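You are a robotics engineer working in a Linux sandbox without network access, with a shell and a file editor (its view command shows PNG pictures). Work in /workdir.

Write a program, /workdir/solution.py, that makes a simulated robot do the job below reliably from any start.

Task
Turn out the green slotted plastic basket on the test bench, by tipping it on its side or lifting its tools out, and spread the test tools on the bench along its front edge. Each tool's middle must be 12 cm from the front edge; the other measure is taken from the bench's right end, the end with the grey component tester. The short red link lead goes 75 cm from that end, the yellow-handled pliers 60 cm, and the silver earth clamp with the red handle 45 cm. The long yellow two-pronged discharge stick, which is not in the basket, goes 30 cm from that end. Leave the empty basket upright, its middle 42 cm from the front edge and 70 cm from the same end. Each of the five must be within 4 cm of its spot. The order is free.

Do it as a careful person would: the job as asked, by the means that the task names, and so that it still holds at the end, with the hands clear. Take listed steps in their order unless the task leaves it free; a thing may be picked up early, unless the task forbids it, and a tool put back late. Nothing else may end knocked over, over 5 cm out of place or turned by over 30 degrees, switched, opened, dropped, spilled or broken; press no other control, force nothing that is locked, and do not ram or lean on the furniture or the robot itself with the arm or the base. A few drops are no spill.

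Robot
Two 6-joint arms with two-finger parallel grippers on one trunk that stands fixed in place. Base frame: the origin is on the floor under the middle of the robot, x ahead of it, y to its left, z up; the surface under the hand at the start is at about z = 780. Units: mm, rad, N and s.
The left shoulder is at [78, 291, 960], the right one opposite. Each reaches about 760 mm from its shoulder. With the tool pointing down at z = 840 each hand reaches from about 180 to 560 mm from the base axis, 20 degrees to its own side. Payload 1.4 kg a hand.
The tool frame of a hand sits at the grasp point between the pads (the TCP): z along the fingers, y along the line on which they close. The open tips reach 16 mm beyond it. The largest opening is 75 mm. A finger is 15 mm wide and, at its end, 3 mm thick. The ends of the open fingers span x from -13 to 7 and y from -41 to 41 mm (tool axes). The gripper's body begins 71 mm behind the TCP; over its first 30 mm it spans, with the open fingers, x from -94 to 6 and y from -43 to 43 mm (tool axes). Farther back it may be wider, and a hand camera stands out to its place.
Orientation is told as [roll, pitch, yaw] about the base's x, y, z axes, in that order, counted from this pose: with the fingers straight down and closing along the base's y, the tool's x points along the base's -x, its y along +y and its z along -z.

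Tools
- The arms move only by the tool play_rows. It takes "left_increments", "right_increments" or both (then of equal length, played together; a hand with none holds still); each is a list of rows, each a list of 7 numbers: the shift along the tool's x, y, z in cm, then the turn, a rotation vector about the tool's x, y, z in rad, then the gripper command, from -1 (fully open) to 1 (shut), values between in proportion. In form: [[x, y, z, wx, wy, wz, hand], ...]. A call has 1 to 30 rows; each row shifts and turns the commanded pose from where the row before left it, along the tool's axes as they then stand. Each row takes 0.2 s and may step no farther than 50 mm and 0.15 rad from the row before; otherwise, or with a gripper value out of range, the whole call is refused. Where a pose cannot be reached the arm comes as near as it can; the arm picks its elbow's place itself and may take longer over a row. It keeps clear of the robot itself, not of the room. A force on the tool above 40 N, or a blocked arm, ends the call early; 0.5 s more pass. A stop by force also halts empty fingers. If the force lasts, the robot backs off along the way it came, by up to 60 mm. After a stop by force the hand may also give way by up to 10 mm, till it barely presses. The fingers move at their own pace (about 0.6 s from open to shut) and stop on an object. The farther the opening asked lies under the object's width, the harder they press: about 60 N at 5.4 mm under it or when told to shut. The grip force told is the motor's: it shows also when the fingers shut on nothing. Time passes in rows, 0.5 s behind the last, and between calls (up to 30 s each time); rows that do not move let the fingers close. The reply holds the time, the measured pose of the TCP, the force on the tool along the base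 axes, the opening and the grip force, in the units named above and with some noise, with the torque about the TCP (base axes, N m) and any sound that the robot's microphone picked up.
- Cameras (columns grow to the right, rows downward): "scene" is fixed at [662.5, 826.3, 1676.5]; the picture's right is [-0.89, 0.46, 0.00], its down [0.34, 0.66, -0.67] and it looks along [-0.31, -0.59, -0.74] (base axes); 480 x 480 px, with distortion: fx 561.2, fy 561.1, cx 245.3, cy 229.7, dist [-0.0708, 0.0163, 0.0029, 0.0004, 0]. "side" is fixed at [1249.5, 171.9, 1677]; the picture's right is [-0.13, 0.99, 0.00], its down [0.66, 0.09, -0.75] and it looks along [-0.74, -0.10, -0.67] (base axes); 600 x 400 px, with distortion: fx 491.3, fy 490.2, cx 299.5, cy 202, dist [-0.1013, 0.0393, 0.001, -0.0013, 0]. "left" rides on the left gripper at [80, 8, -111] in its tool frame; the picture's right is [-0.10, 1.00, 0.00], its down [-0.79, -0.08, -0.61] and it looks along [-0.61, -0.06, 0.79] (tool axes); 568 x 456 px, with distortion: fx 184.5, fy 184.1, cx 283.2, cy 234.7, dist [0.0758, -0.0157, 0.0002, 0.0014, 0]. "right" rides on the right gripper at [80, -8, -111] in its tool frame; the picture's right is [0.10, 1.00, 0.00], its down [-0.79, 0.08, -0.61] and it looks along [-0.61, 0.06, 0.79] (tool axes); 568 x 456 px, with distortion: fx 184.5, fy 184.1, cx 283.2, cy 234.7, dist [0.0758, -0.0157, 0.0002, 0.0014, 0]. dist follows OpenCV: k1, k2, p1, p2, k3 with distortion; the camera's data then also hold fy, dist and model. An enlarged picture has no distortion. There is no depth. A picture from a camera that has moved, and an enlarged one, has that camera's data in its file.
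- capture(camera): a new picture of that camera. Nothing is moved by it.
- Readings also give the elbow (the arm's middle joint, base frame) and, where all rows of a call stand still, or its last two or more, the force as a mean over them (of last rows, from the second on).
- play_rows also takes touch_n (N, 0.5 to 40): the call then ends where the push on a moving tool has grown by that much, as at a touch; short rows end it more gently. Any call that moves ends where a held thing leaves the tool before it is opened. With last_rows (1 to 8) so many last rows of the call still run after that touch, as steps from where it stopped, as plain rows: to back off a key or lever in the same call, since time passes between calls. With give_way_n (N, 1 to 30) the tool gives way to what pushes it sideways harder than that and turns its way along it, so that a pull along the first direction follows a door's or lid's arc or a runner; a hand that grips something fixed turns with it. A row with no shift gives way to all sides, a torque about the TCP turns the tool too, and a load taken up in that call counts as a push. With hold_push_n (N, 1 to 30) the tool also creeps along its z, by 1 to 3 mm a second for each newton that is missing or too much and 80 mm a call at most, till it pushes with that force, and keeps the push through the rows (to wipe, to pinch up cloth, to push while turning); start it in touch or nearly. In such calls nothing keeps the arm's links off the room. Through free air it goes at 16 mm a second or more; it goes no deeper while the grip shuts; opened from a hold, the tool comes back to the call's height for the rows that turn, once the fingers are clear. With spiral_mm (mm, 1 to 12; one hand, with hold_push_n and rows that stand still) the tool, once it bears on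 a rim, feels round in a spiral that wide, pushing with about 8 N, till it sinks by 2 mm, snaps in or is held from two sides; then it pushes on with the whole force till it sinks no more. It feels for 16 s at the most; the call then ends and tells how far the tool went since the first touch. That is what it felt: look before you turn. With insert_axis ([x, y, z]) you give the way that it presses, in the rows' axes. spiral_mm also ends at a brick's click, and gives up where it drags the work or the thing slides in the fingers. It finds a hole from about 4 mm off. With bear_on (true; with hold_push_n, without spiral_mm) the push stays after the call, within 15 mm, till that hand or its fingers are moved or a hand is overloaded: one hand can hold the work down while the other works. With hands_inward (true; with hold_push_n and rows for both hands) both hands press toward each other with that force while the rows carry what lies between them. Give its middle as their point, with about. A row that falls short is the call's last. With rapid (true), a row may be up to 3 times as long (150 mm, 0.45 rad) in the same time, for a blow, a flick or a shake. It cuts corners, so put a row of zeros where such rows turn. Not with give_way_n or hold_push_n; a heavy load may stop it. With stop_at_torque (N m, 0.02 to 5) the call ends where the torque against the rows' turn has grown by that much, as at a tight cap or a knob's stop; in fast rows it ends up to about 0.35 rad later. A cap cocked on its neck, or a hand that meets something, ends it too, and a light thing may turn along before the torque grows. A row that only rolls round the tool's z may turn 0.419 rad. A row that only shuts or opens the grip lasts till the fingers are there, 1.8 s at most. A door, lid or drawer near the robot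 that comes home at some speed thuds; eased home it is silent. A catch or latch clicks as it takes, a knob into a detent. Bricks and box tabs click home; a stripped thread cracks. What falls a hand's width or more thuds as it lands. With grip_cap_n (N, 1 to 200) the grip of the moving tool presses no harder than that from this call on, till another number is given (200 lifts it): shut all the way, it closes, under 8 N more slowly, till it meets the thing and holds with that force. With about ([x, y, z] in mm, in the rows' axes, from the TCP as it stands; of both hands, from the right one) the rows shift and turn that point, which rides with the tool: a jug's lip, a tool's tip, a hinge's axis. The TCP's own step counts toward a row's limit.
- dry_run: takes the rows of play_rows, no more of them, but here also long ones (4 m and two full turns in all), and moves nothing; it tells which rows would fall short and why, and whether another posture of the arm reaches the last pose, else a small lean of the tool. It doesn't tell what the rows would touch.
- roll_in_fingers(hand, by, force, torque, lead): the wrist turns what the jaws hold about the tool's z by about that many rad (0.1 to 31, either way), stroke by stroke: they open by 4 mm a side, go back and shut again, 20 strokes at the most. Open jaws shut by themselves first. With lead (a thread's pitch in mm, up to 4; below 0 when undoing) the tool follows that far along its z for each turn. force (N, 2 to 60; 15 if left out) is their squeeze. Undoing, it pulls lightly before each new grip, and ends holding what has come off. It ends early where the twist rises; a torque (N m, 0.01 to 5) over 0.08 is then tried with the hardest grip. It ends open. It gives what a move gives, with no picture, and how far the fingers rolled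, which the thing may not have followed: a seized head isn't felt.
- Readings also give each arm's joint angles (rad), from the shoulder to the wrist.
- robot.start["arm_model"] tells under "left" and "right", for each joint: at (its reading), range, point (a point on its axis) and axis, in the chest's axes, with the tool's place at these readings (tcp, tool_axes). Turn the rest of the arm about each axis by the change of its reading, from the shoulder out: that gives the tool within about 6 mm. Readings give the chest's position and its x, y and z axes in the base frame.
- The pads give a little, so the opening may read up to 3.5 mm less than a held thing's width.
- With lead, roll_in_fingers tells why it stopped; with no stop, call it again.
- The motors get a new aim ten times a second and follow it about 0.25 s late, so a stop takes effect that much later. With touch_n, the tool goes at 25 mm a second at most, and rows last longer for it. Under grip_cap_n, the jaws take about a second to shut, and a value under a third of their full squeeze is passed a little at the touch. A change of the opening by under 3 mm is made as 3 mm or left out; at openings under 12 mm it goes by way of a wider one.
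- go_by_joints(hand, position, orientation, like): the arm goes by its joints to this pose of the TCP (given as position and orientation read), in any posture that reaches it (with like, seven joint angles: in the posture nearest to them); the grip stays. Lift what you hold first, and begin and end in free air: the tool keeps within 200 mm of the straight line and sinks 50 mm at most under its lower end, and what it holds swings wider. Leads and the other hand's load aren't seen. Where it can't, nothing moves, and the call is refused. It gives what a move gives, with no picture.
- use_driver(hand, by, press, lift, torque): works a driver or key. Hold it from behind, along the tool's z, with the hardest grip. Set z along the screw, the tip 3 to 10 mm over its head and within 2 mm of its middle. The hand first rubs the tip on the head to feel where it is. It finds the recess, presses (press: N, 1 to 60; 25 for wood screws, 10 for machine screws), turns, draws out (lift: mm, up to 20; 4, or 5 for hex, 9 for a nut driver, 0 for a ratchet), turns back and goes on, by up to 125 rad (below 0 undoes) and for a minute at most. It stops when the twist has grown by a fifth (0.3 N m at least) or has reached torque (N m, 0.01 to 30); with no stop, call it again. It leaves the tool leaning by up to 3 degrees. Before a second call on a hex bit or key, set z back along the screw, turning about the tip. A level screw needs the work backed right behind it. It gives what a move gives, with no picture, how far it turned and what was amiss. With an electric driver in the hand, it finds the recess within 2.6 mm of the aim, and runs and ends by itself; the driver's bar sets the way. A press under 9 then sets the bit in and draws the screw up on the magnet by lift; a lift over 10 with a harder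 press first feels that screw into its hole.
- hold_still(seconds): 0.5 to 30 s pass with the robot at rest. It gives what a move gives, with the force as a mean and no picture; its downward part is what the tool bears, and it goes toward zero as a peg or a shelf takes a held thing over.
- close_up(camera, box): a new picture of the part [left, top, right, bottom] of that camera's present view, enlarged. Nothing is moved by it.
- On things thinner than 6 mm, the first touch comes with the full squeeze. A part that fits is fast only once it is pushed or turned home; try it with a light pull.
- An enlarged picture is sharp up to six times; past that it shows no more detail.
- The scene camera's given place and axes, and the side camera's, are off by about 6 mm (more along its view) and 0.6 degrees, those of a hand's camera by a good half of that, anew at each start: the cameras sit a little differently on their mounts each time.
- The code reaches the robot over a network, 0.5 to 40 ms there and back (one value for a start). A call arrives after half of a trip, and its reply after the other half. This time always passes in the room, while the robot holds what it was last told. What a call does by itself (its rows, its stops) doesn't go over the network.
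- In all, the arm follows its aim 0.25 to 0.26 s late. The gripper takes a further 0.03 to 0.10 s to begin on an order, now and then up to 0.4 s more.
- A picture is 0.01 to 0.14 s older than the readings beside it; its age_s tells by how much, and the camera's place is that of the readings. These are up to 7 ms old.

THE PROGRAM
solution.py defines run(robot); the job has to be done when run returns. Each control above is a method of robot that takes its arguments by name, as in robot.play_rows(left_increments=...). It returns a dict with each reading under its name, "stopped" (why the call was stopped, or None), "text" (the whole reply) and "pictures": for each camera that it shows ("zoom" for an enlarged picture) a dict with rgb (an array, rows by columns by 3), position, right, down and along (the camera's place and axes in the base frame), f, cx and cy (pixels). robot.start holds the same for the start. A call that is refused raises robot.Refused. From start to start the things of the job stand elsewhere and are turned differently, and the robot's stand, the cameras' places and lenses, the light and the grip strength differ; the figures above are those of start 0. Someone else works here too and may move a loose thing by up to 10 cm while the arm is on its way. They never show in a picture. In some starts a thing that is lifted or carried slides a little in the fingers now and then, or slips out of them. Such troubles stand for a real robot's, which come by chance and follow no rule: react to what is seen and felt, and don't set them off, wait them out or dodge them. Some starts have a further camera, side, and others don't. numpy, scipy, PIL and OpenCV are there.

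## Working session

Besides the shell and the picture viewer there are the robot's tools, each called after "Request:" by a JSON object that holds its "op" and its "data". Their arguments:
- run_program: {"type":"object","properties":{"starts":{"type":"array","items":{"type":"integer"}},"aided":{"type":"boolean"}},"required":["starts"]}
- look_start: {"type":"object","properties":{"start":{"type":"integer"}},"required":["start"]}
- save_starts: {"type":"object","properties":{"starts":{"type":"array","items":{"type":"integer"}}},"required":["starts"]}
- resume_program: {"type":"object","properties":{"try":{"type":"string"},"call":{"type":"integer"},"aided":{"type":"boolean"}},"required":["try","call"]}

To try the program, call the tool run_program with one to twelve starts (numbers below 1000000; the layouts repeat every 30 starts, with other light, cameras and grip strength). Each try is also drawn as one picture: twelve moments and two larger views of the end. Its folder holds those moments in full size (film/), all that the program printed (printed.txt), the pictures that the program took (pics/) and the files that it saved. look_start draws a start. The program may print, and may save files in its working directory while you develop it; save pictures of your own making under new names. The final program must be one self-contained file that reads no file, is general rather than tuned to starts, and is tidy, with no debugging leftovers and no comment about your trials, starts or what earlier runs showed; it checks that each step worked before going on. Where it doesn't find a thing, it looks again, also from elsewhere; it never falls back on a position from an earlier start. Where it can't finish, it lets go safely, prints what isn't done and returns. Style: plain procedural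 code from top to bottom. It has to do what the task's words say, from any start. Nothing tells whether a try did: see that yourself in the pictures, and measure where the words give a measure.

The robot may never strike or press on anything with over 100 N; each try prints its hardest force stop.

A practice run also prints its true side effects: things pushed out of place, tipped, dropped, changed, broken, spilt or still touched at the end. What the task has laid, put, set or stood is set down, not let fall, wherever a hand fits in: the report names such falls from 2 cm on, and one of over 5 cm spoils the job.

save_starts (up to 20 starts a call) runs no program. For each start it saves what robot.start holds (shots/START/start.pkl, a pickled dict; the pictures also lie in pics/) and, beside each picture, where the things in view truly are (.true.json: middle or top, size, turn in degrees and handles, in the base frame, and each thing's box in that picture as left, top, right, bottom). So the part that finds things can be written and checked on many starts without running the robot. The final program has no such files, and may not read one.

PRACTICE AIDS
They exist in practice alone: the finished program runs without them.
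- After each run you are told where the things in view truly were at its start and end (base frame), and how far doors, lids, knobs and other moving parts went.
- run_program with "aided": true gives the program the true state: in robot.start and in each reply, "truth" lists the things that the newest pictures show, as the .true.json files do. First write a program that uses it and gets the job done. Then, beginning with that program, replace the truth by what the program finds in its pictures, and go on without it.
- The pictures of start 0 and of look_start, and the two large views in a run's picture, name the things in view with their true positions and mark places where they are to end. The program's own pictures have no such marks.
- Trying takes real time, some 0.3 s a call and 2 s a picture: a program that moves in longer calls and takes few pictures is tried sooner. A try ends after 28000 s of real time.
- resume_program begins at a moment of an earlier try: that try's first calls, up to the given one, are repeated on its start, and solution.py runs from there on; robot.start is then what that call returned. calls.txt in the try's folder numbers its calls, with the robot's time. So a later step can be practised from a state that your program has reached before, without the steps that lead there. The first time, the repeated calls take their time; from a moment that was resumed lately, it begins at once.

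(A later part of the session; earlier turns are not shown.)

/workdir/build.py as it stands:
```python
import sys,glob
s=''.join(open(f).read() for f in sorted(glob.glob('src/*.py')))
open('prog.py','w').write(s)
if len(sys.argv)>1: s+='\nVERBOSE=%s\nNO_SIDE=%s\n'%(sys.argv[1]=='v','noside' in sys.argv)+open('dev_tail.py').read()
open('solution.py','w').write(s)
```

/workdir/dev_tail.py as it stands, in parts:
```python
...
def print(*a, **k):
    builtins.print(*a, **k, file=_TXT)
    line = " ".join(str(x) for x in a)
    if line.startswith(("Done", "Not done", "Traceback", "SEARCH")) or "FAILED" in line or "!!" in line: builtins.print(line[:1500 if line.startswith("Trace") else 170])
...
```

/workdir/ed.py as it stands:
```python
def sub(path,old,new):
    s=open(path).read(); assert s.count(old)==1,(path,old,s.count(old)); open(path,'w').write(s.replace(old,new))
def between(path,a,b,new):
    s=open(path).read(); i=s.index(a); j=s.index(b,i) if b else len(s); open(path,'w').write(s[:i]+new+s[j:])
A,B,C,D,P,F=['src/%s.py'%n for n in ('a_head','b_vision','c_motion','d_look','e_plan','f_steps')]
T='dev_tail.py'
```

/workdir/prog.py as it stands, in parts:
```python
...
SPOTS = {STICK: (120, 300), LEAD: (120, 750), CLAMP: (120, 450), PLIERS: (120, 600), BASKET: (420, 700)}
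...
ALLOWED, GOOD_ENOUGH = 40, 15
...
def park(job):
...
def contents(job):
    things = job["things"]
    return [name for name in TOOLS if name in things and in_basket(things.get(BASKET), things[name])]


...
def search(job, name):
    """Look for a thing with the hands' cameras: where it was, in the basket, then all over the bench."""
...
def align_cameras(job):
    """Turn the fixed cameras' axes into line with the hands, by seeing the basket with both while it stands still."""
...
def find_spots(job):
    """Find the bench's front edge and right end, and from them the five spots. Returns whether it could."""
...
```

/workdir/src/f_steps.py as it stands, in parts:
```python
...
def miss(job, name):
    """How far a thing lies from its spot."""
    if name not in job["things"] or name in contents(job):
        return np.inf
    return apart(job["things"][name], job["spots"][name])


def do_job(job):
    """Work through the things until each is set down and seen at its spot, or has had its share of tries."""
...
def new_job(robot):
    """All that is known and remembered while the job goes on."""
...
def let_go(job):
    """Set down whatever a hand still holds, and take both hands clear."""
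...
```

```bash
cd /workdir && python3 - <<'E'
import glob,re,collections
tot=collections.Counter(); bad=collections.Counter()
for f in sorted(glob.glob('runs/0*/log.txt')):
    if int(f[5:8])<7: continue
    last=None;seq=[]
    for l in open(f):
        m=re.search(r'take#\d+ (?:discharge |link |earth )?(\w+) OK opening (\S+)',l)
        if m: last=m.group(1)+('W' if float(m.group(2))>35 else ''); tot[last]+=1; seq.append(last)
        m=re.search(r'stopped in row (\d+).*held thing left',l)
        if m and seq: bad[last]+=1; seq[-1]+='!r'+m.group(1)
    print(f[5:-8],' '.join(seq))
print(tot,bad)
E
```

```text
007_start0 pliers pliersW pliersW pliersW pliers
008_start1 stick lead pliers!r7 pliers clamp basket
008_start14 stick lead pliers clamp basket
008_start15 stick lead pliers clamp basket
008_start16 stick lead clamp!r8 clamp basket
008_start5 stick lead clamp pliers basket pliersW
008_start7 stick lead pliers clamp basket
009_start0 pliers pliersW pliersW pliers pliers
010_start16 lead pliers clamp basket
010_start2 stick lead pliers clamp basket
010_start4 stick lead pliers clamp basket
010_start5 stick lead pliers clamp basket
010_start6 stick lead pliers clamp basket
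010_start8 stick lead pliers clamp basket
012_start10 stick lead pliers clamp basket
012_start12 stick lead pliers clamp basket
012_start13 stick!r7 stick lead pliers clamp basket
012_start16 stick stick lead pliers clamp basket
012_start8 stick lead pliers clamp basket pliers
012_start9 stick lead pliers clamp basket
013_start30 stick lead pliers!r6 pliers clamp basket
013_start31 stick stick!r1 stick lead pliers clamp basket
013_start33 stick lead pliers clamp basket
013_start37 stick lead pliers clamp basket
013_start41 stick lead pliers clamp basket
013_start44 stick lead pliers clamp basket
013_start45 stick lead pliers clamp basket
013_start47 stick!r6 stick lead pliers clamp basket
013_start48 stick lead pliers clamp basket
013_start49 stick lead pliers clamp basket
014_start32 stick lead pliers clamp basket
014_start34 stick lead pliers clamp basket
014_start35 stick lead pliers clamp basket
014_start36 stick lead pliers clamp basket
014_start39 stick lead pliers clamp basket
014_start40 stick lead pliers clamp basket
014_start46 stick lead pliers clamp basket
014_start77 stick!r6 stick lead pliers clamp basket
015_start61 stick lead pliers clamp basket
015_start62 stick lead pliers clamp basket
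015_start63 stick lead pliers clamp basket
015_start64 stick lead pliers!r4 pliers!r4 pliers clamp basket
015_start65 stick lead pliers clamp basket
015_start67 stick lead pliers!r8 pliers pliers clamp basket
015_start70 stick lead pliers clamp basket
015_start71 stick lead pliers!r8 pliers!r6 pliers clamp basket
015_start74 stick lead pliers clamp basket
015_start75 stick lead pliers!r6 pliers clamp basket
015_start78 stick lead pliers clamp basket basket
015_start79 stick lead pliers clamp basket pliersW
Counter({'pliers': 62, 'stick': 53, 'clamp': 49, 'basket': 49, 'lead': 48, 'pliersW': 7}) Counter({'pliers': 8, 'stick': 4, 'clamp': 1})
```

View /workdir/runs/015_start64/film.png

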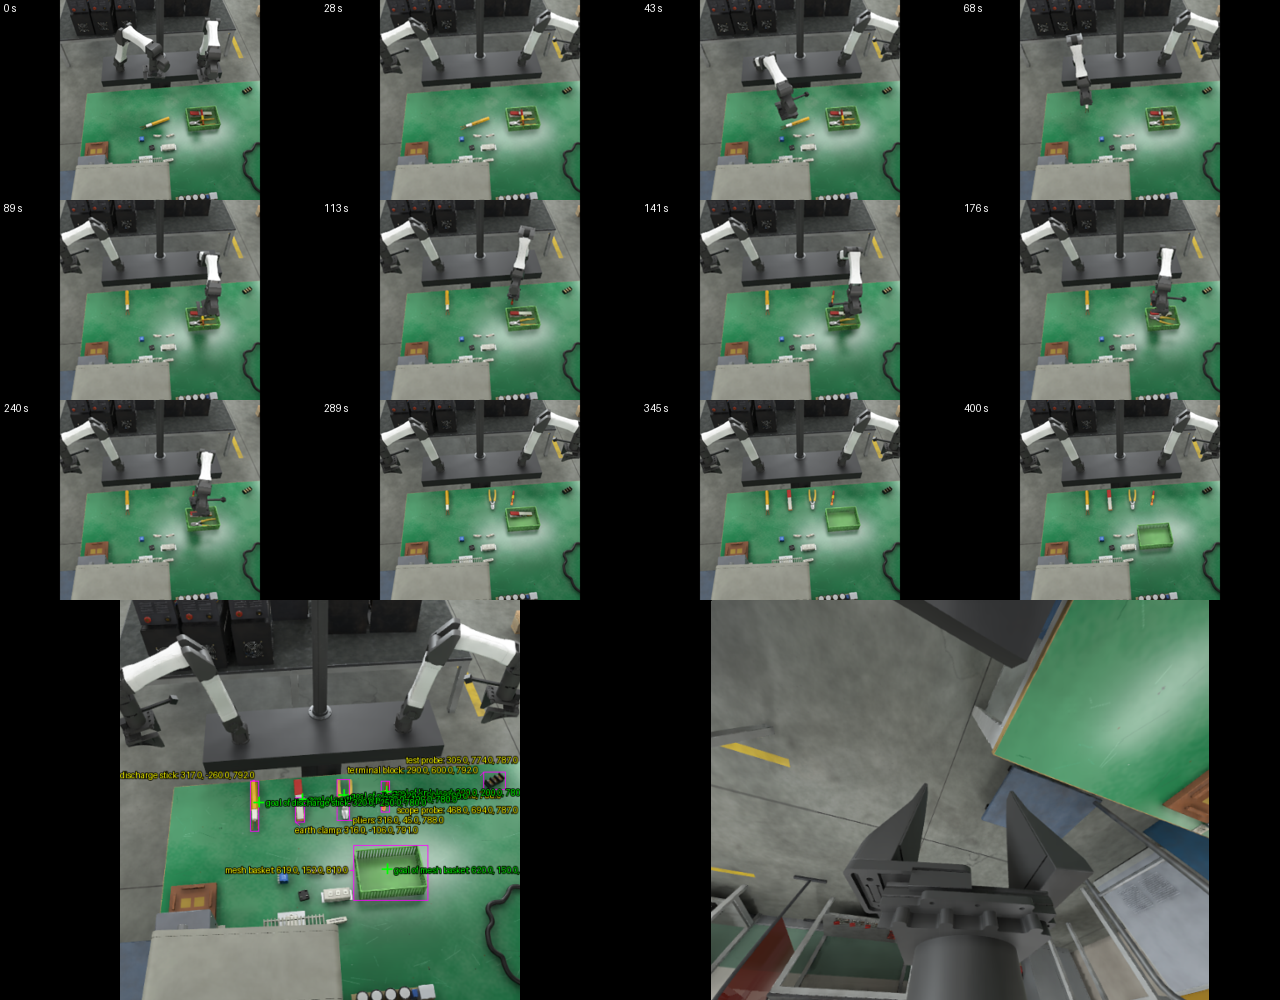

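```bash
cd /workdir && cp solution.py /tmp/dev_solution.py && sed -n 88,96p runs/015_start64/calls.txt | cut -c1-200; cat > solution.py <<'E'
import numpy as np
def run(robot):
    def rep(r):
        t=[t for t in r.get("truth") or [] if t["name"]=="pliers"]
        print(r["clock"], r["left_position"], r["left_opening"], r["left_grasp_force"], r["stopped"], [(x["centre"],x["yaw"],x["tilt"]) for x in t])
    rep(robot.start)
    rep(robot.capture(camera="left"))
    rep(robot.close_up(camera="scene", box=[280,180,440,340]))
E
```

```text
88 149.1 s play_rows
89 149.8 s play_rows
90 150.6 s play_rows
91 152.1 s play_rows
92 155.0 s play_rows
93 156.6 s play_rows
94 158.1 s play_rows
95 159.1 s play_rows
96 163.5 s play_rows
```

Request:
{"op": "resume_program", "data": {"try": "015_start64", "call": 92, "aided": true}}

```text
start 64: the program crashed; ended at 155 s after 1 calls; force stops 0; side effects: pliers is still touched; picture: runs/016_start64/film.png
truly, at the start (base frame, mm): link lead middle [503.0, 225.0, 814.0], turned -2.0 degrees; test bench front strip top [330.0, 10.0, 780.0], turned -90.0 degrees; pliers middle [512.0, 223.0, 791.0], turned -90.0 degrees; earth clamp middle [460.0, 224.0, 794.0], turned -90.0 degrees; discharge stick middle [496.0, -85.0, 792.0], turned -73.0 degrees; mesh basket middle [500.0, 224.0, 810.0], turned -90.0 degrees; test bench top [620.0, -50.0, 780.0], turned -90.0 degrees; earth clamp jaw middle [460.0, 224.0, 809.0], turned to -0.0 degrees (shut 0.0, open 17.0); fuse middle [585.0, -76.0, 787.0], turned -98.0 degrees; terminal block middle [290.0, 600.0, 792.0], turned -65.0 degrees; fuse middle [590.0, 4.0, 787.0], turned -80.0 degrees; relay middle [600.0, -176.0, 791.0], turned -90.0 degrees
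truly, at the end (base frame, mm): link lead middle [316.0, 196.0, 788.0], turned -17.0 degrees; test bench front strip top [330.0, 10.0, 780.0], turned -90.0 degrees; pliers middle [498.0, 223.0, 862.0], turned -95.0 degrees; earth clamp middle [459.0, 224.0, 794.0], turned -90.0 degrees; discharge stick middle [317.0, -260.0, 792.0], turned 1.0 degrees; mesh basket middle [500.0, 224.0, 810.0], turned -90.0 degrees; test bench top [620.0, -50.0, 780.0], turned -90.0 degrees; earth clamp jaw middle [459.0, 224.0, 809.0], turned to -0.0 degrees (shut 0.0, open 17.0); fuse middle [590.0, 4.0, 787.0], turned -80.0 degrees; transistor module middle [670.0, -16.0, 794.0], turned -90.0 degrees; fuse middle [585.0, -76.0, 787.0], turned -98.0 degrees; power resistor middle [750.0, -26.0, 787.0], turned -85.0 degrees; bridge rectifier middle [660.0, -116.0, 790.0], turned -80.0 degrees; terminal block middle [290.0, 600.0, 792.0], turned -65.0 degrees; relay middle [600.0, -176.0, 791.0], turned -90.0 degrees
truly, parts that move: earth clamp jaw turns from 0 (shut) to 17 (open) degrees: -0 at the start, -0 to -0 on the way, -0 at the end
155.0 [490.0, 248.1, 873.0] 13.3 56.7 None [([498.0, 223.0, 862.0], -95.0, 3)]
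Traceback (most recent call last):
  File "solution.py", line 7, in run
    rep(robot.capture(camera="left"))
    ~~~^^^^^^^^^^^^^^^^^^^^^^^^^^^^^^
  File "solution.py", line 5, in rep
    print(r["clock"], r["left_position"], r["left_opening"], r["left_grasp_force"], r["stopped"], [(x["centre"],x["yaw"],x["tilt"]) for x in t])
          ~^^^^^^^^^
KeyError: 'clock'
```

```bash
cd /workdir && cat > solution.py <<'E'
import numpy as np
def run(robot):
    def rep(r):
        t=[t for t in r.get("truth") or [] if t["name"]=="pliers"]
        print(r["clock"], r["left_position"], r["left_opening"], r["left_grasp_force"], r["stopped"], [(x["centre"],x["yaw"],x["tilt"]) for x in t])
    rep(robot.start)
    for k in range(7):
        rep(robot.play_rows(left_increments=[[1.5,0,-0.6*(k<3),0,0,0.08,1]]*2))
E
```

```text
(no output)
```

Request:
{"op": "resume_program", "data": {"try": "015_start64", "call": 92, "aided": true}}

```text
start 64: the program ran to its end; ended at 162 s after 7 calls; force stops 0; side effects: none; picture: runs/017_start64/film.png
truly, at the start (base frame, mm): link lead middle [503.0, 225.0, 814.0], turned -2.0 degrees; test bench front strip top [330.0, 10.0, 780.0], turned -90.0 degrees; pliers middle [512.0, 223.0, 791.0], turned -90.0 degrees; earth clamp middle [460.0, 224.0, 794.0], turned -90.0 degrees; discharge stick middle [496.0, -85.0, 792.0], turned -73.0 degrees; mesh basket middle [500.0, 224.0, 810.0], turned -90.0 degrees; test bench top [620.0, -50.0, 780.0], turned -90.0 degrees; earth clamp jaw middle [460.0, 224.0, 809.0], turned to -0.0 degrees (shut 0.0, open 17.0); fuse middle [585.0, -76.0, 787.0], turned -98.0 degrees; terminal block middle [290.0, 600.0, 792.0], turned -65.0 degrees; fuse middle [590.0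, 4.0, 787.0], turned -80.0 degrees; relay middle [600.0, -176.0, 791.0], turned -90.0 degrees
truly, at the end (base frame, mm): link lead middle [316.0, 196.0, 788.0], turned -17.0 degrees; test bench front strip top [330.0, 10.0, 780.0], turned -90.0 degrees; pliers middle [491.0, 220.0, 793.0], turned -115.0 degrees; earth clamp middle [458.0, 222.0, 794.0], turned -93.0 degrees; discharge stick middle [317.0, -260.0, 792.0], turned 1.0 degrees; mesh basket middle [501.0, 221.0, 810.0], turned -91.0 degrees; test bench top [620.0, -50.0, 780.0], turned -90.0 degrees; earth clamp jaw middle [458.0, 222.0, 809.0], turned to -0.0 degrees (shut 0.0, open 17.0); fuse middle [590.0, 4.0, 787.0], turned -80.0 degrees; fuse middle [585.0, -76.0, 787.0], turned -98.0 degrees; transistor module middle [670.0, -16.0, 794.0], turned -90.0 degrees; relay middle [600.0, -176.0, 791.0], turned -90.0 degrees; bridge rectifier middle [660.0, -116.0, 790.0], turned -80.0 degrees; power resistor middle [750.0, -26.0, 787.0], turned -85.0 degrees
truly, parts that move: earth clamp jaw turns from 0 (shut) to 17 (open) degrees: -0 at the start, -0 to -0 on the way, -0 at the end
155.0 [490.0, 248.1, 873.0] 13.3 56.7 None [([498.0, 223.0, 862.0], -95.0, 3)]
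156.0 [493.9, 216.7, 895.5] 0.0 40.6 stopped in row 2 (left hand): the held thing left the tool; the commanded pose is now the measured one [([491.0, 220.0, 793.0], -115.0, 2)]
156.9 [487.1, 187.1, 904.9] 0.0 40.7 None [([491.0, 220.0, 793.0], -115.0, 2)]
157.9 [478.6, 156.2, 911.7] 0.0 40.2 None [([491.0, 220.0, 793.0], -115.0, 2)]
158.8 [464.1, 130.7, 908.6] 0.0 40.7 None [([491.0, 220.0, 793.0], -115.0, 2)]
159.8 [446.4, 107.1, 904.0] 0.0 40.3 None [([491.0, 220.0, 793.0], -115.0, 2)]
160.7 [423.5, 87.7, 892.3] 0.0 40.7 None [([491.0, 220.0, 793.0], -115.0, 2)]
161.7 [398.5, 72.5, 885.2] 0.0 40.4 None [([491.0, 220.0, 793.0], -115.0, 2)]
```

```bash
cd /workdir && python3 - <<'E'
from ed import *
between(F,"def run(robot):",None,'''def report(job):
    for name in SPOTS:
        if name not in job["things"]:
            print(f"Not done: {name}, not found.")
        elif name in contents(job):
            print(f"Not done: {name}, still in the basket.")
        elif job["slipped"].get(name):
            print(f"Not done: {name}, lost from the hand and not set down.")
        else:
            verdict = "Done" if miss(job, name) < ALLOWED else "Not done"
            print(f"{verdict}: {name}, {miss(job, name):.0f} mm from the spot.")


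def run(robot):
    job = new_job(robot)
    try:
        park(job)
        align_cameras(job)
        if find_spots(job):
            do_job(job)
    except robot.Refused as refusal:
        print("The robot refused a call:", refusal)
        let_go(job)
    if "spots" in job:
        report(job)
    else:
        print("Not done: the bench's front edge and right end were not found, so nothing was moved.")
''')
s=open(A).read().rstrip('\n')+'\n'; open(A,'w').write(s)
E
python3 build.py && python3 -c "
import ast,re
s=open('solution.py').read(); t=ast.parse(s)
print(len(s.splitlines()),'lines; longest',max(map(len,s.splitlines())),'; triple blanks',s.count('\n\n\n\n'))
names=[n.name for n in t.body if isinstance(n,ast.FunctionDef)]+[x.id for n in t.body if isinstance(n,ast.Assign) for tg in n.targets for x in ast.walk(tg) if isinstance(x,ast.Name)]
print('unused',[n for n in names if len(re.findall(r'\b'+n+r'\b',s))<2])
print([l for l in s.splitlines() if re.search(r'truth|open\(|pickle|debug|TODO',l)])
"; grep -n -B3 '^# -----' solution.py | head -50; cp solution.py /tmp/final_candidate.py; md5sum solution.py
```

```text
1125 lines; longest 120 ; triple blanks 0
unused ['run']
[]
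68-TRIES = 8
69-
70-
71:# ---------------------------------------------------------------- geometry
--
162-    x, y, _ = to_local(basket, pose[None, :3])[0]
163-    return abs(x) < 100 + margin and abs(y) < 70 + margin
164-
165:# ---------------------------------------------------------------- pictures
--
271-    return dict(view, position=position, axes=view["axes"] @ lean.T)
272-
273-
274:# ---------------------------------------------------------------- finding things
--
473-    return np.vstack([earlier[~renewed], grid[::2, ::2][found[::2, ::2] > 0] + (0, 0, 10)])
474-
475-
476:# ---------------------------------------------------------------- moving the arms
--
617-    return False
618-
619-
620:# ---------------------------------------------------------------- looking
--
807-    return seen
808-
809-
810:# ---------------------------------------------------------------- planning
--
935-    return [reachable(hand, pose + (0, 0, lift, 0, 0, 0)) for pose, lift in zip(poses, lifts)]
936-
937-
938:# ---------------------------------------------------------------- the job
4c71736d734f6dc23bc33195872491d0  solution.py
```

Request:
{"op": "run_program", "data": {"starts": [20,21,22,23,24,25,26,27,28,29]}}

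```text
start 20: the program ran to its end; ended at 415 s after 196 calls; force stops 0; side effects: none; picture: runs/018_start20/film.png
truly, at the start (base frame, mm): link lead middle [587.0, 151.0, 814.0], turned -2.0 degrees; test bench front strip top [380.0, 60.0, 780.0], turned -90.0 degrees; pliers middle [596.0, 149.0, 791.0], turned -90.0 degrees; earth clamp middle [544.0, 150.0, 794.0], turned -90.0 degrees; discharge stick middle [586.0, -198.0, 792.0], turned -71.0 degrees; mesh basket middle [584.0, 150.0, 810.0], turned -90.0 degrees; test bench top [670.0, 0.0, 780.0], turned -90.0 degrees; earth clamp jaw middle [544.0, 150.0, 809.0], turned to -0.0 degrees (shut 0.0, open 17.0)
truly, at the end (base frame, mm): link lead middle [362.0, 257.0, 788.0], turned -3.0 degrees; test bench front strip top [380.0, 60.0, 780.0], turned -90.0 degrees; pliers middle [377.0, 104.0, 788.0], turned -8.0 degrees; earth clamp middle [379.0, -43.0, 791.0], turned 178.0 degrees; discharge stick middle [388.0, -196.0, 792.0], turned 2.0 degrees; mesh basket middle [681.0, 209.0, 810.0], turned -62.0 degrees; test bench top [670.0, 0.0, 780.0], turned -90.0 degrees; terminal block middle [340.0, 650.0, 792.0], turned -65.0 degrees; test probe middle [355.0, 824.0, 787.0], turned -85.0 degrees; test probe middle [415.0, 824.0, 787.0], turned -85.0 degrees
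truly, parts that move: earth clamp jaw turns from 0 (shut) to 17 (open) degrees: -0 at the start, -0 to -0 on the way, -0 at the end; component tester test button slides from 0 (shut) to 4 (open) mm: -0 at the start, -0 to -0 on the way, -0 at the end
Done: discharge stick, 11 mm from the spot.
Done: link lead, 11 mm from the spot.
Done: earth clamp, 8 mm from the spot.
Done: pliers, 19 mm from the spot.
Done: basket, 9 mm from the spot.

start 21: the program ran to its end; ended at 324 s after 186 calls; force stops 0; side effects: none; picture: runs/018_start21/film.png
truly, at the start (base frame, mm): link lead middle [473.0, 201.0, 814.0], turned -2.0 degrees; test bench front strip top [330.0, 110.0, 780.0], turned -90.0 degrees; pliers middle [482.0, 199.0, 791.0], turned -90.0 degrees; earth clamp middle [430.0, 200.0, 794.0], turned -90.0 degrees; discharge stick middle [475.0, -80.0, 792.0], turned -87.0 degrees; mesh basket middle [470.0, 200.0, 810.0], turned -90.0 degrees; test bench top [620.0, 50.0, 780.0], turned -90.0 degrees; earth clamp jaw middle [430.0, 200.0, 809.0], turned to -0.0 degrees (shut 0.0, open 17.0); fuse middle [560.0, -20.0, 787.0], turned -80.0 degrees; fuse middle [555.0, -100.0, 787.0], turned -98.0 degrees; relay middle [570.0, -200.0, 791.0], turned -90.0 degrees; transistor module middle [640.0, -40.0, 794.0], turned -90.0 degrees; bridge rectifier middle [630.0, -140.0, 790.0], turned -80.0 degrees
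truly, at the end (base frame, mm): link lead middle [316.0, 310.0, 788.0], turned 19.0 degrees; test bench front strip top [330.0, 110.0, 780.0], turned -90.0 degrees; pliers middle [324.0, 165.0, 788.0], turned 41.0 degrees; earth clamp middle [329.0, 11.0, 791.0], turned -177.0 degrees; discharge stick middle [320.0, -140.0, 792.0], turned 1.0 degrees; mesh basket middle [622.0, 257.0, 810.0], turned 92.0 degrees; test bench top [620.0, 50.0, 780.0], turned -90.0 degrees; terminal block middle [290.0, 700.0, 792.0], turned -65.0 degrees; test probe middle [304.0, 874.0, 787.0], turned -85.0 degrees
truly, parts that move: earth clamp jaw turns from 0 (shut) to 17 (open) degrees: -0 at the start, -0 to -0 on the way, -0 at the end
Done: discharge stick, 8 mm from the spot.
Done: link lead, 5 mm from the spot.
Done: earth clamp, 14 mm from the spot.
Done: pliers, 12 mm from the spot.
Done: basket, 4 mm from the spot.

start 22: the program ran to its end; ended at 375 s after 212 calls; force stops 0; side effects: none; picture: runs/018_start22/film.png
truly, at the start (base frame, mm): link lead middle [587.0, 151.0, 814.0], turned -2.0 degrees; test bench front strip top [380.0, 60.0, 780.0], turned -90.0 degrees; pliers middle [596.0, 149.0, 791.0], turned -90.0 degrees; earth clamp middle [544.0, 150.0, 794.0], turned -90.0 degrees; discharge stick middle [692.0, 17.0, 792.0], turned -1.0 degrees; mesh basket middle [584.0, 150.0, 810.0], turned -90.0 degrees; test bench top [670.0, 0.0, 780.0], turned -90.0 degrees; earth clamp jaw middle [544.0, 150.0, 809.0], turned to -0.0 degrees (shut 0.0, open 17.0); terminal block middle [340.0, 650.0, 792.0], turned -65.0 degrees
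truly, at the end (base frame, mm): link lead middle [360.0, 241.0, 788.0], turned 2.0 degrees; test bench front strip top [380.0, 60.0, 780.0], turned -90.0 degrees; pliers middle [364.0, 91.0, 788.0], turned -6.0 degrees; earth clamp middle [380.0, -55.0, 791.0], turned -179.0 degrees; discharge stick middle [370.0, -196.0, 792.0], turned 2.0 degrees; mesh basket middle [676.0, 184.0, 810.0], turned -58.0 degrees; test bench top [670.0, 0.0, 780.0], turned -90.0 degrees; terminal block middle [340.0, 650.0, 792.0], turned -65.0 degrees; test probe middle [355.0, 824.0, 787.0], turned -85.0 degrees; test probe middle [415.0, 824.0, 787.0], turned -85.0 degrees
truly, parts that move: earth clamp jaw turns from 0 (shut) to 17 (open) degrees: -0 at the start, -0 to 0.5 on the way, -0 at the end; component tester test button slides from 0 (shut) to 4 (open) mm: -0 at the start, -0 to -0 on the way, -0 at the end
Done: discharge stick, 8 mm from the spot.
Done: link lead, 12 mm from the spot.
Done: earth clamp, 10 mm from the spot.
Done: pliers, 2 mm from the spot.
Done: basket, 14 mm from the spot.

start 23: the program ran to its end; ended at 331 s after 177 calls; force stops 0; side effects: none; picture: runs/018_start23/film.png
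truly, at the start (base frame, mm): link lead middle [553.0, 118.0, 814.0], turned -2.0 degrees; test bench front strip top [380.0, 60.0, 780.0], turned -90.0 degrees; pliers middle [562.0, 116.0, 791.0], turned -90.0 degrees; earth clamp middle [510.0, 117.0, 794.0], turned -90.0 degrees; discharge stick middle [517.0, -265.0, 792.0], turned -108.0 degrees; mesh basket middle [550.0, 117.0, 810.0], turned -90.0 degrees; test bench top [670.0, 0.0, 780.0], turned -90.0 degrees; earth clamp jaw middle [510.0, 117.0, 809.0], turned to -0.0 degrees (shut 0.0, open 17.0); fuse middle [635.0, -183.0, 787.0], turned -98.0 degrees; fuse middle [640.0, -103.0, 787.0], turned -80.0 degrees; relay middle [650.0, -283.0, 791.0], turned -90.0 degrees
truly, at the end (base frame, mm): link lead middle [376.0, 258.0, 788.0], turned 0.0 degrees; test bench front strip top [380.0, 60.0, 780.0], turned -90.0 degrees; pliers middle [371.0, 104.0, 788.0], turned -6.0 degrees; earth clamp middle [371.0, -45.0, 791.0], turned -1.0 degrees; discharge stick middle [361.0, -195.0, 792.0], turned -176.0 degrees; mesh basket middle [672.0, 212.0, 810.0], turned -60.0 degrees; test bench top [670.0, 0.0, 780.0], turned -90.0 degrees; terminal block middle [340.0, 650.0, 792.0], turned -65.0 degrees; test probe middle [355.0, 824.0, 787.0], turned -85.0 degrees; test probe middle [415.0, 824.0, 787.0], turned -85.0 degrees
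truly, parts that move: earth clamp jaw turns from 0 (shut) to 17 (open) degrees: -0 at the start, -0 to -0 on the way, -0 at the end; component tester test button slides from 0 (shut) to 4 (open) mm: -0 at the start, -0 to -0 on the way, -0 at the end
Done: discharge stick, 5 mm from the spot.
Done: link lead, 4 mm from the spot.
Done: earth clamp, 5 mm from the spot.
Done: pliers, 7 mm from the spot.
Done: basket, 7 mm from the spot.

start 24: the program ran to its end; ended at 340 s after 183 calls; force stops 0; side effects: none; picture: runs/018_start24/film.png
truly, at the start (base frame, mm): link lead middle [553.0, 117.0, 814.0], turned -2.0 degrees; test bench front strip top [380.0, 60.0, 780.0], turned -90.0 degrees; pliers middle [562.0, 115.0, 791.0], turned -90.0 degrees; earth clamp middle [510.0, 116.0, 794.0], turned -90.0 degrees; discharge stick middle [502.0, -228.0, 792.0], turned -115.0 degrees; mesh basket middle [550.0, 116.0, 810.0], turned -90.0 degrees; test bench top [670.0, 0.0, 780.0], turned -90.0 degrees; earth clamp jaw middle [510.0, 116.0, 809.0], turned to -0.0 degrees (shut 0.0, open 17.0); fuse middle [640.0, -104.0, 787.0], turned -80.0 degrees; fuse middle [635.0, -184.0, 787.0], turned -98.0 degrees; relay middle [650.0, -284.0, 791.0], turned -90.0 degrees
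truly, at the end (base frame, mm): link lead middle [369.0, 247.0, 788.0], turned 7.0 degrees; test bench front strip top [380.0, 60.0, 780.0], turned -90.0 degrees; pliers middle [365.0, 98.0, 788.0], turned -1.0 degrees; earth clamp middle [373.0, -51.0, 791.0], turned -175.0 degrees; discharge stick middle [361.0, -206.0, 792.0], turned -177.0 degrees; mesh basket middle [672.0, 195.0, 810.0], turned -56.0 degrees; test bench top [670.0, 0.0, 780.0], turned -90.0 degrees; terminal block middle [340.0, 650.0, 792.0], turned -65.0 degrees; test probe middle [354.0, 824.0, 787.0], turned -85.0 degrees; test probe middle [414.0, 824.0, 787.0], turned -85.0 degrees
truly, parts that move: earth clamp jaw turns from 0 (shut) to 17 (open) degrees: -0 at the start, -0 to -0 on the way, -0 at the end; component tester test button slides from 0 (shut) to 4 (open) mm: -0 at the start, -0 to -0 on the way, -0 at the end
Done: discharge stick, 5 mm from the spot.
Done: link lead, 1 mm from the spot.
Done: earth clamp, 5 mm from the spot.
Done: pliers, 5 mm from the spot.
Done: basket, 7 mm from the spot.

start 25: the program ran to its end; ended at 320 s after 174 calls; force stops 0; side effects: none; picture: runs/018_start25/film.png
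truly, at the start (base frame, mm): link lead middle [553.0, 118.0, 814.0], turned -2.0 degrees; test bench front strip top [380.0, 60.0, 780.0], turned -90.0 degrees; pliers middle [562.0, 116.0, 791.0], turned -90.0 degrees; earth clamp middle [510.0, 117.0, 794.0], turned -90.0 degrees; discharge stick middle [525.0, -34.0, 792.0], turned -9.0 degrees; mesh basket middle [550.0, 117.0, 810.0], turned -90.0 degrees; test bench top [670.0, 0.0, 780.0], turned -90.0 degrees; earth clamp jaw middle [510.0, 117.0, 809.0], turned to -0.0 degrees (shut 0.0, open 17.0); fuse middle [640.0, -103.0, 787.0], turned -80.0 degrees; fuse middle [635.0, -183.0, 787.0], turned -98.0 degrees
truly, at the end (base frame, mm): link lead middle [364.0, 244.0, 788.0], turned 3.0 degrees; test bench front strip top [380.0, 60.0, 780.0], turned -90.0 degrees; pliers middle [366.0, 101.0, 788.0], turned -1.0 degrees; earth clamp middle [369.0, -46.0, 791.0], turned -176.0 degrees; discharge stick middle [370.0, -206.0, 792.0], turned 1.0 degrees; mesh basket middle [663.0, 199.0, 810.0], turned -117.0 degrees; test bench top [670.0, 0.0, 780.0], turned -90.0 degrees; terminal block middle [340.0, 650.0, 792.0], turned -65.0 degrees; test probe middle [355.0, 824.0, 787.0], turned -85.0 degrees; test probe middle [415.0, 824.0, 787.0], turned -85.0 degrees
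truly, parts that move: earth clamp jaw turns from 0 (shut) to 17 (open) degrees: -0 at the start, -0 to -0 on the way, -0 at the end
Done: discharge stick, 8 mm from the spot.
Done: link lead, 7 mm from the spot.
Done: earth clamp, 4 mm from the spot.
Done: pliers, 8 mm from the spot.
Done: basket, 0 mm from the spot.

start 26: the program ran to its end; ended at 299 s after 173 calls; force stops 0; side effects: none; picture: runs/018_start26/film.png
truly, at the start (base frame, mm): link lead middle [503.0, 123.0, 814.0], turned -2.0 degrees; test bench front strip top [330.0, 60.0, 780.0], turned -90.0 degrees; pliers middle [512.0, 121.0, 791.0], turned -90.0 degrees; earth clamp middle [460.0, 122.0, 794.0], turned -90.0 degrees; discharge stick middle [483.0, -123.0, 792.0], turned -71.0 degrees; mesh basket middle [500.0, 122.0, 810.0], turned -90.0 degrees; test bench top [620.0, 0.0, 780.0], turned -90.0 degrees; earth clamp jaw middle [460.0, 122.0, 809.0], turned to -0.0 degrees (shut 0.0, open 17.0); fuse middle [590.0, -98.0, 787.0], turned -80.0 degrees; fuse middle [585.0, -178.0, 787.0], turned -98.0 degrees
truly, at the end (base frame, mm): link lead middle [334.0, 253.0, 788.0], turned 33.0 degrees; test bench front strip top [330.0, 60.0, 780.0], turned -90.0 degrees; pliers middle [332.0, 97.0, 788.0], turned -5.0 degrees; earth clamp middle [329.0, -45.0, 791.0], turned 1.0 degrees; discharge stick middle [337.0, -199.0, 792.0], turned 2.0 degrees; mesh basket middle [634.0, 208.0, 810.0], turned -89.0 degrees; test bench top [620.0, 0.0, 780.0], turned -90.0 degrees; terminal block middle [290.0, 650.0, 792.0], turned -65.0 degrees; test probe middle [305.0, 824.0, 787.0], turned -85.0 degrees; test probe middle [365.0, 824.0, 787.0], turned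 -85.0 degrees; scope probe middle [468.0, 744.0, 787.0], turned -82.0 degrees
truly, parts that move: earth clamp jaw turns from 0 (shut) to 17 (open) degrees: -0 at the start, -0 to -0 on the way, -0 at the end
Done: discharge stick, 9 mm from the spot.
Done: link lead, 12 mm from the spot.
Done: earth clamp, 7 mm from the spot.
Done: pliers, 12 mm from the spot.
Done: basket, 13 mm from the spot.

start 27: the program ran to its end; ended at 292 s after 171 calls; force stops 0; side effects: none; picture: runs/018_start27/film.png
truly, at the start (base frame, mm): link lead middle [503.0, 284.0, 814.0], turned -2.0 degrees; test bench front strip top [330.0, 60.0, 780.0], turned -90.0 degrees; pliers middle [512.0, 282.0, 791.0], turned -90.0 degrees; earth clamp middle [460.0, 283.0, 794.0], turned -90.0 degrees; discharge stick middle [444.0, -8.0, 792.0], turned -124.0 degrees; mesh basket middle [500.0, 283.0, 810.0], turned -90.0 degrees; test bench top [620.0, 0.0, 780.0], turned -90.0 degrees; earth clamp jaw middle [460.0, 283.0, 809.0], turned to -0.0 degrees (shut 0.0, open 17.0); fuse middle [585.0, -17.0, 787.0], turned -98.0 degrees; relay middle [600.0, -117.0, 791.0], turned -90.0 degrees; fuse middle [590.0, 63.0, 787.0], turned -80.0 degrees; bridge rectifier middle [660.0, -57.0, 790.0], turned -80.0 degrees; terminal block middle [290.0, 650.0, 792.0], turned -65.0 degrees
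truly, at the end (base frame, mm): link lead middle [320.0, 248.0, 788.0], turned 0.0 degrees; test bench front strip top [330.0, 60.0, 780.0], turned -90.0 degrees; pliers middle [323.0, 101.0, 788.0], turned 174.0 degrees; earth clamp middle [324.0, -52.0, 791.0], turned -179.0 degrees; discharge stick middle [309.0, -208.0, 792.0], turned 179.0 degrees; mesh basket middle [625.0, 210.0, 810.0], turned -120.0 degrees; test bench top [620.0, 0.0, 780.0], turned -90.0 degrees; terminal block middle [290.0, 650.0, 792.0], turned -65.0 degrees; test probe middle [305.0, 824.0, 787.0], turned -85.0 degrees; test probe middle [365.0, 824.0, 787.0], turned -85.0 degrees; scope probe middle [468.0, 744.0, 787.0], turned -82.0 degrees
truly, parts that move: earth clamp jaw turns from 0 (shut) to 17 (open) degrees: -0 at the start, -0 to -0 on the way, -0 at the end
Done: discharge stick, 11 mm from the spot.
Done: link lead, 5 mm from the spot.
Done: earth clamp, 11 mm from the spot.
Done: pliers, 6 mm from the spot.
Done: basket, 13 mm from the spot.

start 28: the program ran to its end; ended at 298 s after 175 calls; force stops 0; side effects: none; picture: runs/018_start28/film.png
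truly, at the start (base frame, mm): link lead middle [474.0, 101.0, 814.0], turned -2.0 degrees; test bench front strip top [330.0, 10.0, 780.0], turned -90.0 degrees; pliers middle [483.0, 99.0, 791.0], turned -90.0 degrees; earth clamp middle [431.0, 100.0, 794.0], turned -90.0 degrees; discharge stick middle [474.0, -249.0, 792.0], turned -86.0 degrees; mesh basket middle [471.0, 100.0, 810.0], turned -90.0 degrees; test bench top [620.0, -50.0, 780.0], turned -90.0 degrees; earth clamp jaw middle [431.0, 100.0, 809.0], turned to -0.0 degrees (shut 0.0, open 17.0); fuse middle [561.0, -120.0, 787.0], turned -80.0 degrees; fuse middle [556.0, -200.0, 787.0], turned -98.0 degrees; relay middle [571.0, -300.0, 791.0], turned -90.0 degrees; transistor module middle [641.0, -140.0, 794.0], turned -90.0 degrees; bridge rectifier middle [631.0, -240.0, 790.0], turned -80.0 degrees
truly, at the end (base frame, mm): link lead middle [319.0, 200.0, 788.0], turned 17.0 degrees; test bench front strip top [330.0, 10.0, 780.0], turned -90.0 degrees; pliers middle [321.0, 54.0, 788.0], turned 39.0 degrees; earth clamp middle [321.0, -89.0, 791.0], turned 15.0 degrees; discharge stick middle [327.0, -254.0, 792.0], turned 2.0 degrees; mesh basket middle [624.0, 146.0, 810.0], turned -75.0 degrees; test bench top [620.0, -50.0, 780.0], turned -90.0 degrees; terminal block middle [290.0, 600.0, 792.0], turned -65.0 degrees; test probe middle [305.0, 774.0, 787.0], turned -85.0 degrees; test probe middle [365.0, 774.0, 787.0], turned -85.0 degrees; scope probe middle [468.0, 694.0, 787.0], turned -82.0 degrees
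truly, parts that move: earth clamp jaw turns from 0 (shut) to 17 (open) degrees: -0 at the start, -0 to -0 on the way, -0 at the end
Done: discharge stick, 7 mm from the spot.
Done: link lead, 4 mm from the spot.
Done: earth clamp, 10 mm from the spot.
Done: pliers, 5 mm from the spot.
Done: basket, 8 mm from the spot.

start 29: the program ran to its end; ended at 314 s after 176 calls; force stops 0; side effects: none; picture: runs/018_start29/film.png
truly, at the start (base frame, mm): link lead middle [517.0, 101.0, 814.0], turned -2.0 degrees; test bench front strip top [380.0, 10.0, 780.0], turned -90.0 degrees; pliers middle [526.0, 99.0, 791.0], turned -90.0 degrees; earth clamp middle [474.0, 100.0, 794.0], turned -90.0 degrees; discharge stick middle [513.0, -212.0, 792.0], turned -85.0 degrees; mesh basket middle [514.0, 100.0, 810.0], turned -90.0 degrees; test bench top [670.0, -50.0, 780.0], turned -90.0 degrees; terminal block middle [340.0, 600.0, 792.0], turned -65.0 degrees; earth clamp jaw middle [474.0, 100.0, 809.0], turned to -0.0 degrees (shut 0.0, open 17.0); fuse middle [604.0, -120.0, 787.0], turned -80.0 degrees; fuse middle [599.0, -200.0, 787.0], turned -98.0 degrees; test probe middle [355.0, 774.0, 787.0], turned -85.0 degrees; relay middle [614.0, -300.0, 791.0], turned -90.0 degrees; scope probe middle [518.0, 694.0, 787.0], turned -82.0 degrees; test probe middle [415.0, 774.0, 787.0], turned -85.0 degrees; transistor module middle [684.0, -140.0, 794.0], turned -90.0 degrees
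truly, at the end (base frame, mm): link lead middle [372.0, 205.0, 788.0], turned 32.0 degrees; test bench front strip top [380.0, 10.0, 780.0], turned -90.0 degrees; pliers middle [368.0, 56.0, 788.0], turned 42.0 degrees; earth clamp middle [369.0, -89.0, 791.0], turned 0.0 degrees; discharge stick middle [367.0, -251.0, 792.0], turned 3.0 degrees; mesh basket middle [675.0, 151.0, 810.0], turned -91.0 degrees; test bench top [670.0, -50.0, 780.0], turned -90.0 degrees; terminal block middle [340.0, 600.0, 792.0], turned -65.0 degrees; test probe middle [355.0, 774.0, 787.0], turned -85.0 degrees
truly, parts that move: earth clamp jaw turns from 0 (shut) to 17 (open) degrees: -0 at the start, -0 to -0 on the way, -0 at the end
Done: discharge stick, 9 mm from the spot.
Done: link lead, 5 mm from the spot.
Done: earth clamp, 10 mm from the spot.
Done: pliers, 6 mm from the spot.
Done: basket, 10 mm from the spot.
```

```bash
cd /workdir && python3 - <<'E'
import numpy as np
# strip(x,y), lead, pliers, clamp, stick, basket  (true end positions as reported)
D={20:[(380,60),(362,257),(377,104),(379,-43),(388,-196),(681,209)],
21:[(330,110),(316,310),(324,165),(329,11),(320,-140),(622,257)],
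22:[(380,60),(360,241),(364,91),(380,-55),(370,-196),(676,184)],
23:[(380,60),(376,258),(371,104),(371,-45),(361,-195),(672,212)],
24:[(380,60),(369,247),(365,98),(373,-51),(361,-206),(672,195)],
25:[(380,60),(364,244),(366,101),(369,-46),(370,-206),(663,199)],
26:[(330,60),(334,253),(332,97),(329,-45),(337,-199),(634,208)],
27:[(330,60),(320,248),(323,101),(324,-52),(309,-208),(625,210)],
28:[(330,10),(319,200),(321,54),(321,-89),(327,-254),(624,146)],
29:[(380,10),(372,205),(368,56),(369,-89),(367,-251),(675,151)]}
for s,d in D.items():
    o=np.array(d[0])-(130,560)
    print(s,np.linalg.norm(np.array(d[1:])-o-[(120,750),(120,600),(120,450),(120,300),(420,700)],axis=1).round())
E
ls runs/018_start20; for s in 20 21 22 23 24 25 26 27 28 29; do echo $s $(wc -l < runs/018_start$s/calls.txt) $(awk '{print $4}' runs/018_start$s/calls.txt | sort | uniq -c | tr '\n' ' ') $(grep -v -E "^[0-9]+ [0-9.]+ s [a-z_]+$" runs/018_start$s/calls.txt | head -3); done
```

```text
20 [11.  8. 11. 18. 14.]
21 [11. 16. 14. 10.  7.]
22 [13. 11. 11.  4. 17.]
23 [10.  4.  5. 10. 12.]
24 [ 3.  5.  3. 11.  5.]
25 [8. 4. 4. 6. 7.]
26 [14. 12. 10. 17. 16.]
27 [ 2.  3.  4. 14. 11.]
28 [ 1.  4. 11.  8.  6.]
29 [ 5.  6. 11.  3.  5.]
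calls.txt
film
film.png
pics
printed.txt
solution.py
20 196 34 capture 20 close_up 142 play_rows
21 186 31 capture 16 close_up 139 play_rows
22 212 31 capture 16 close_up 165 play_rows
23 177 29 capture 15 close_up 133 play_rows
24 183 29 capture 15 close_up 139 play_rows
25 174 28 capture 15 close_up 131 play_rows
26 173 27 capture 15 close_up 131 play_rows
27 171 27 capture 15 close_up 129 play_rows
28 175 27 capture 15 close_up 133 play_rows
29 176 27 capture 15 close_up 134 play_rows
```

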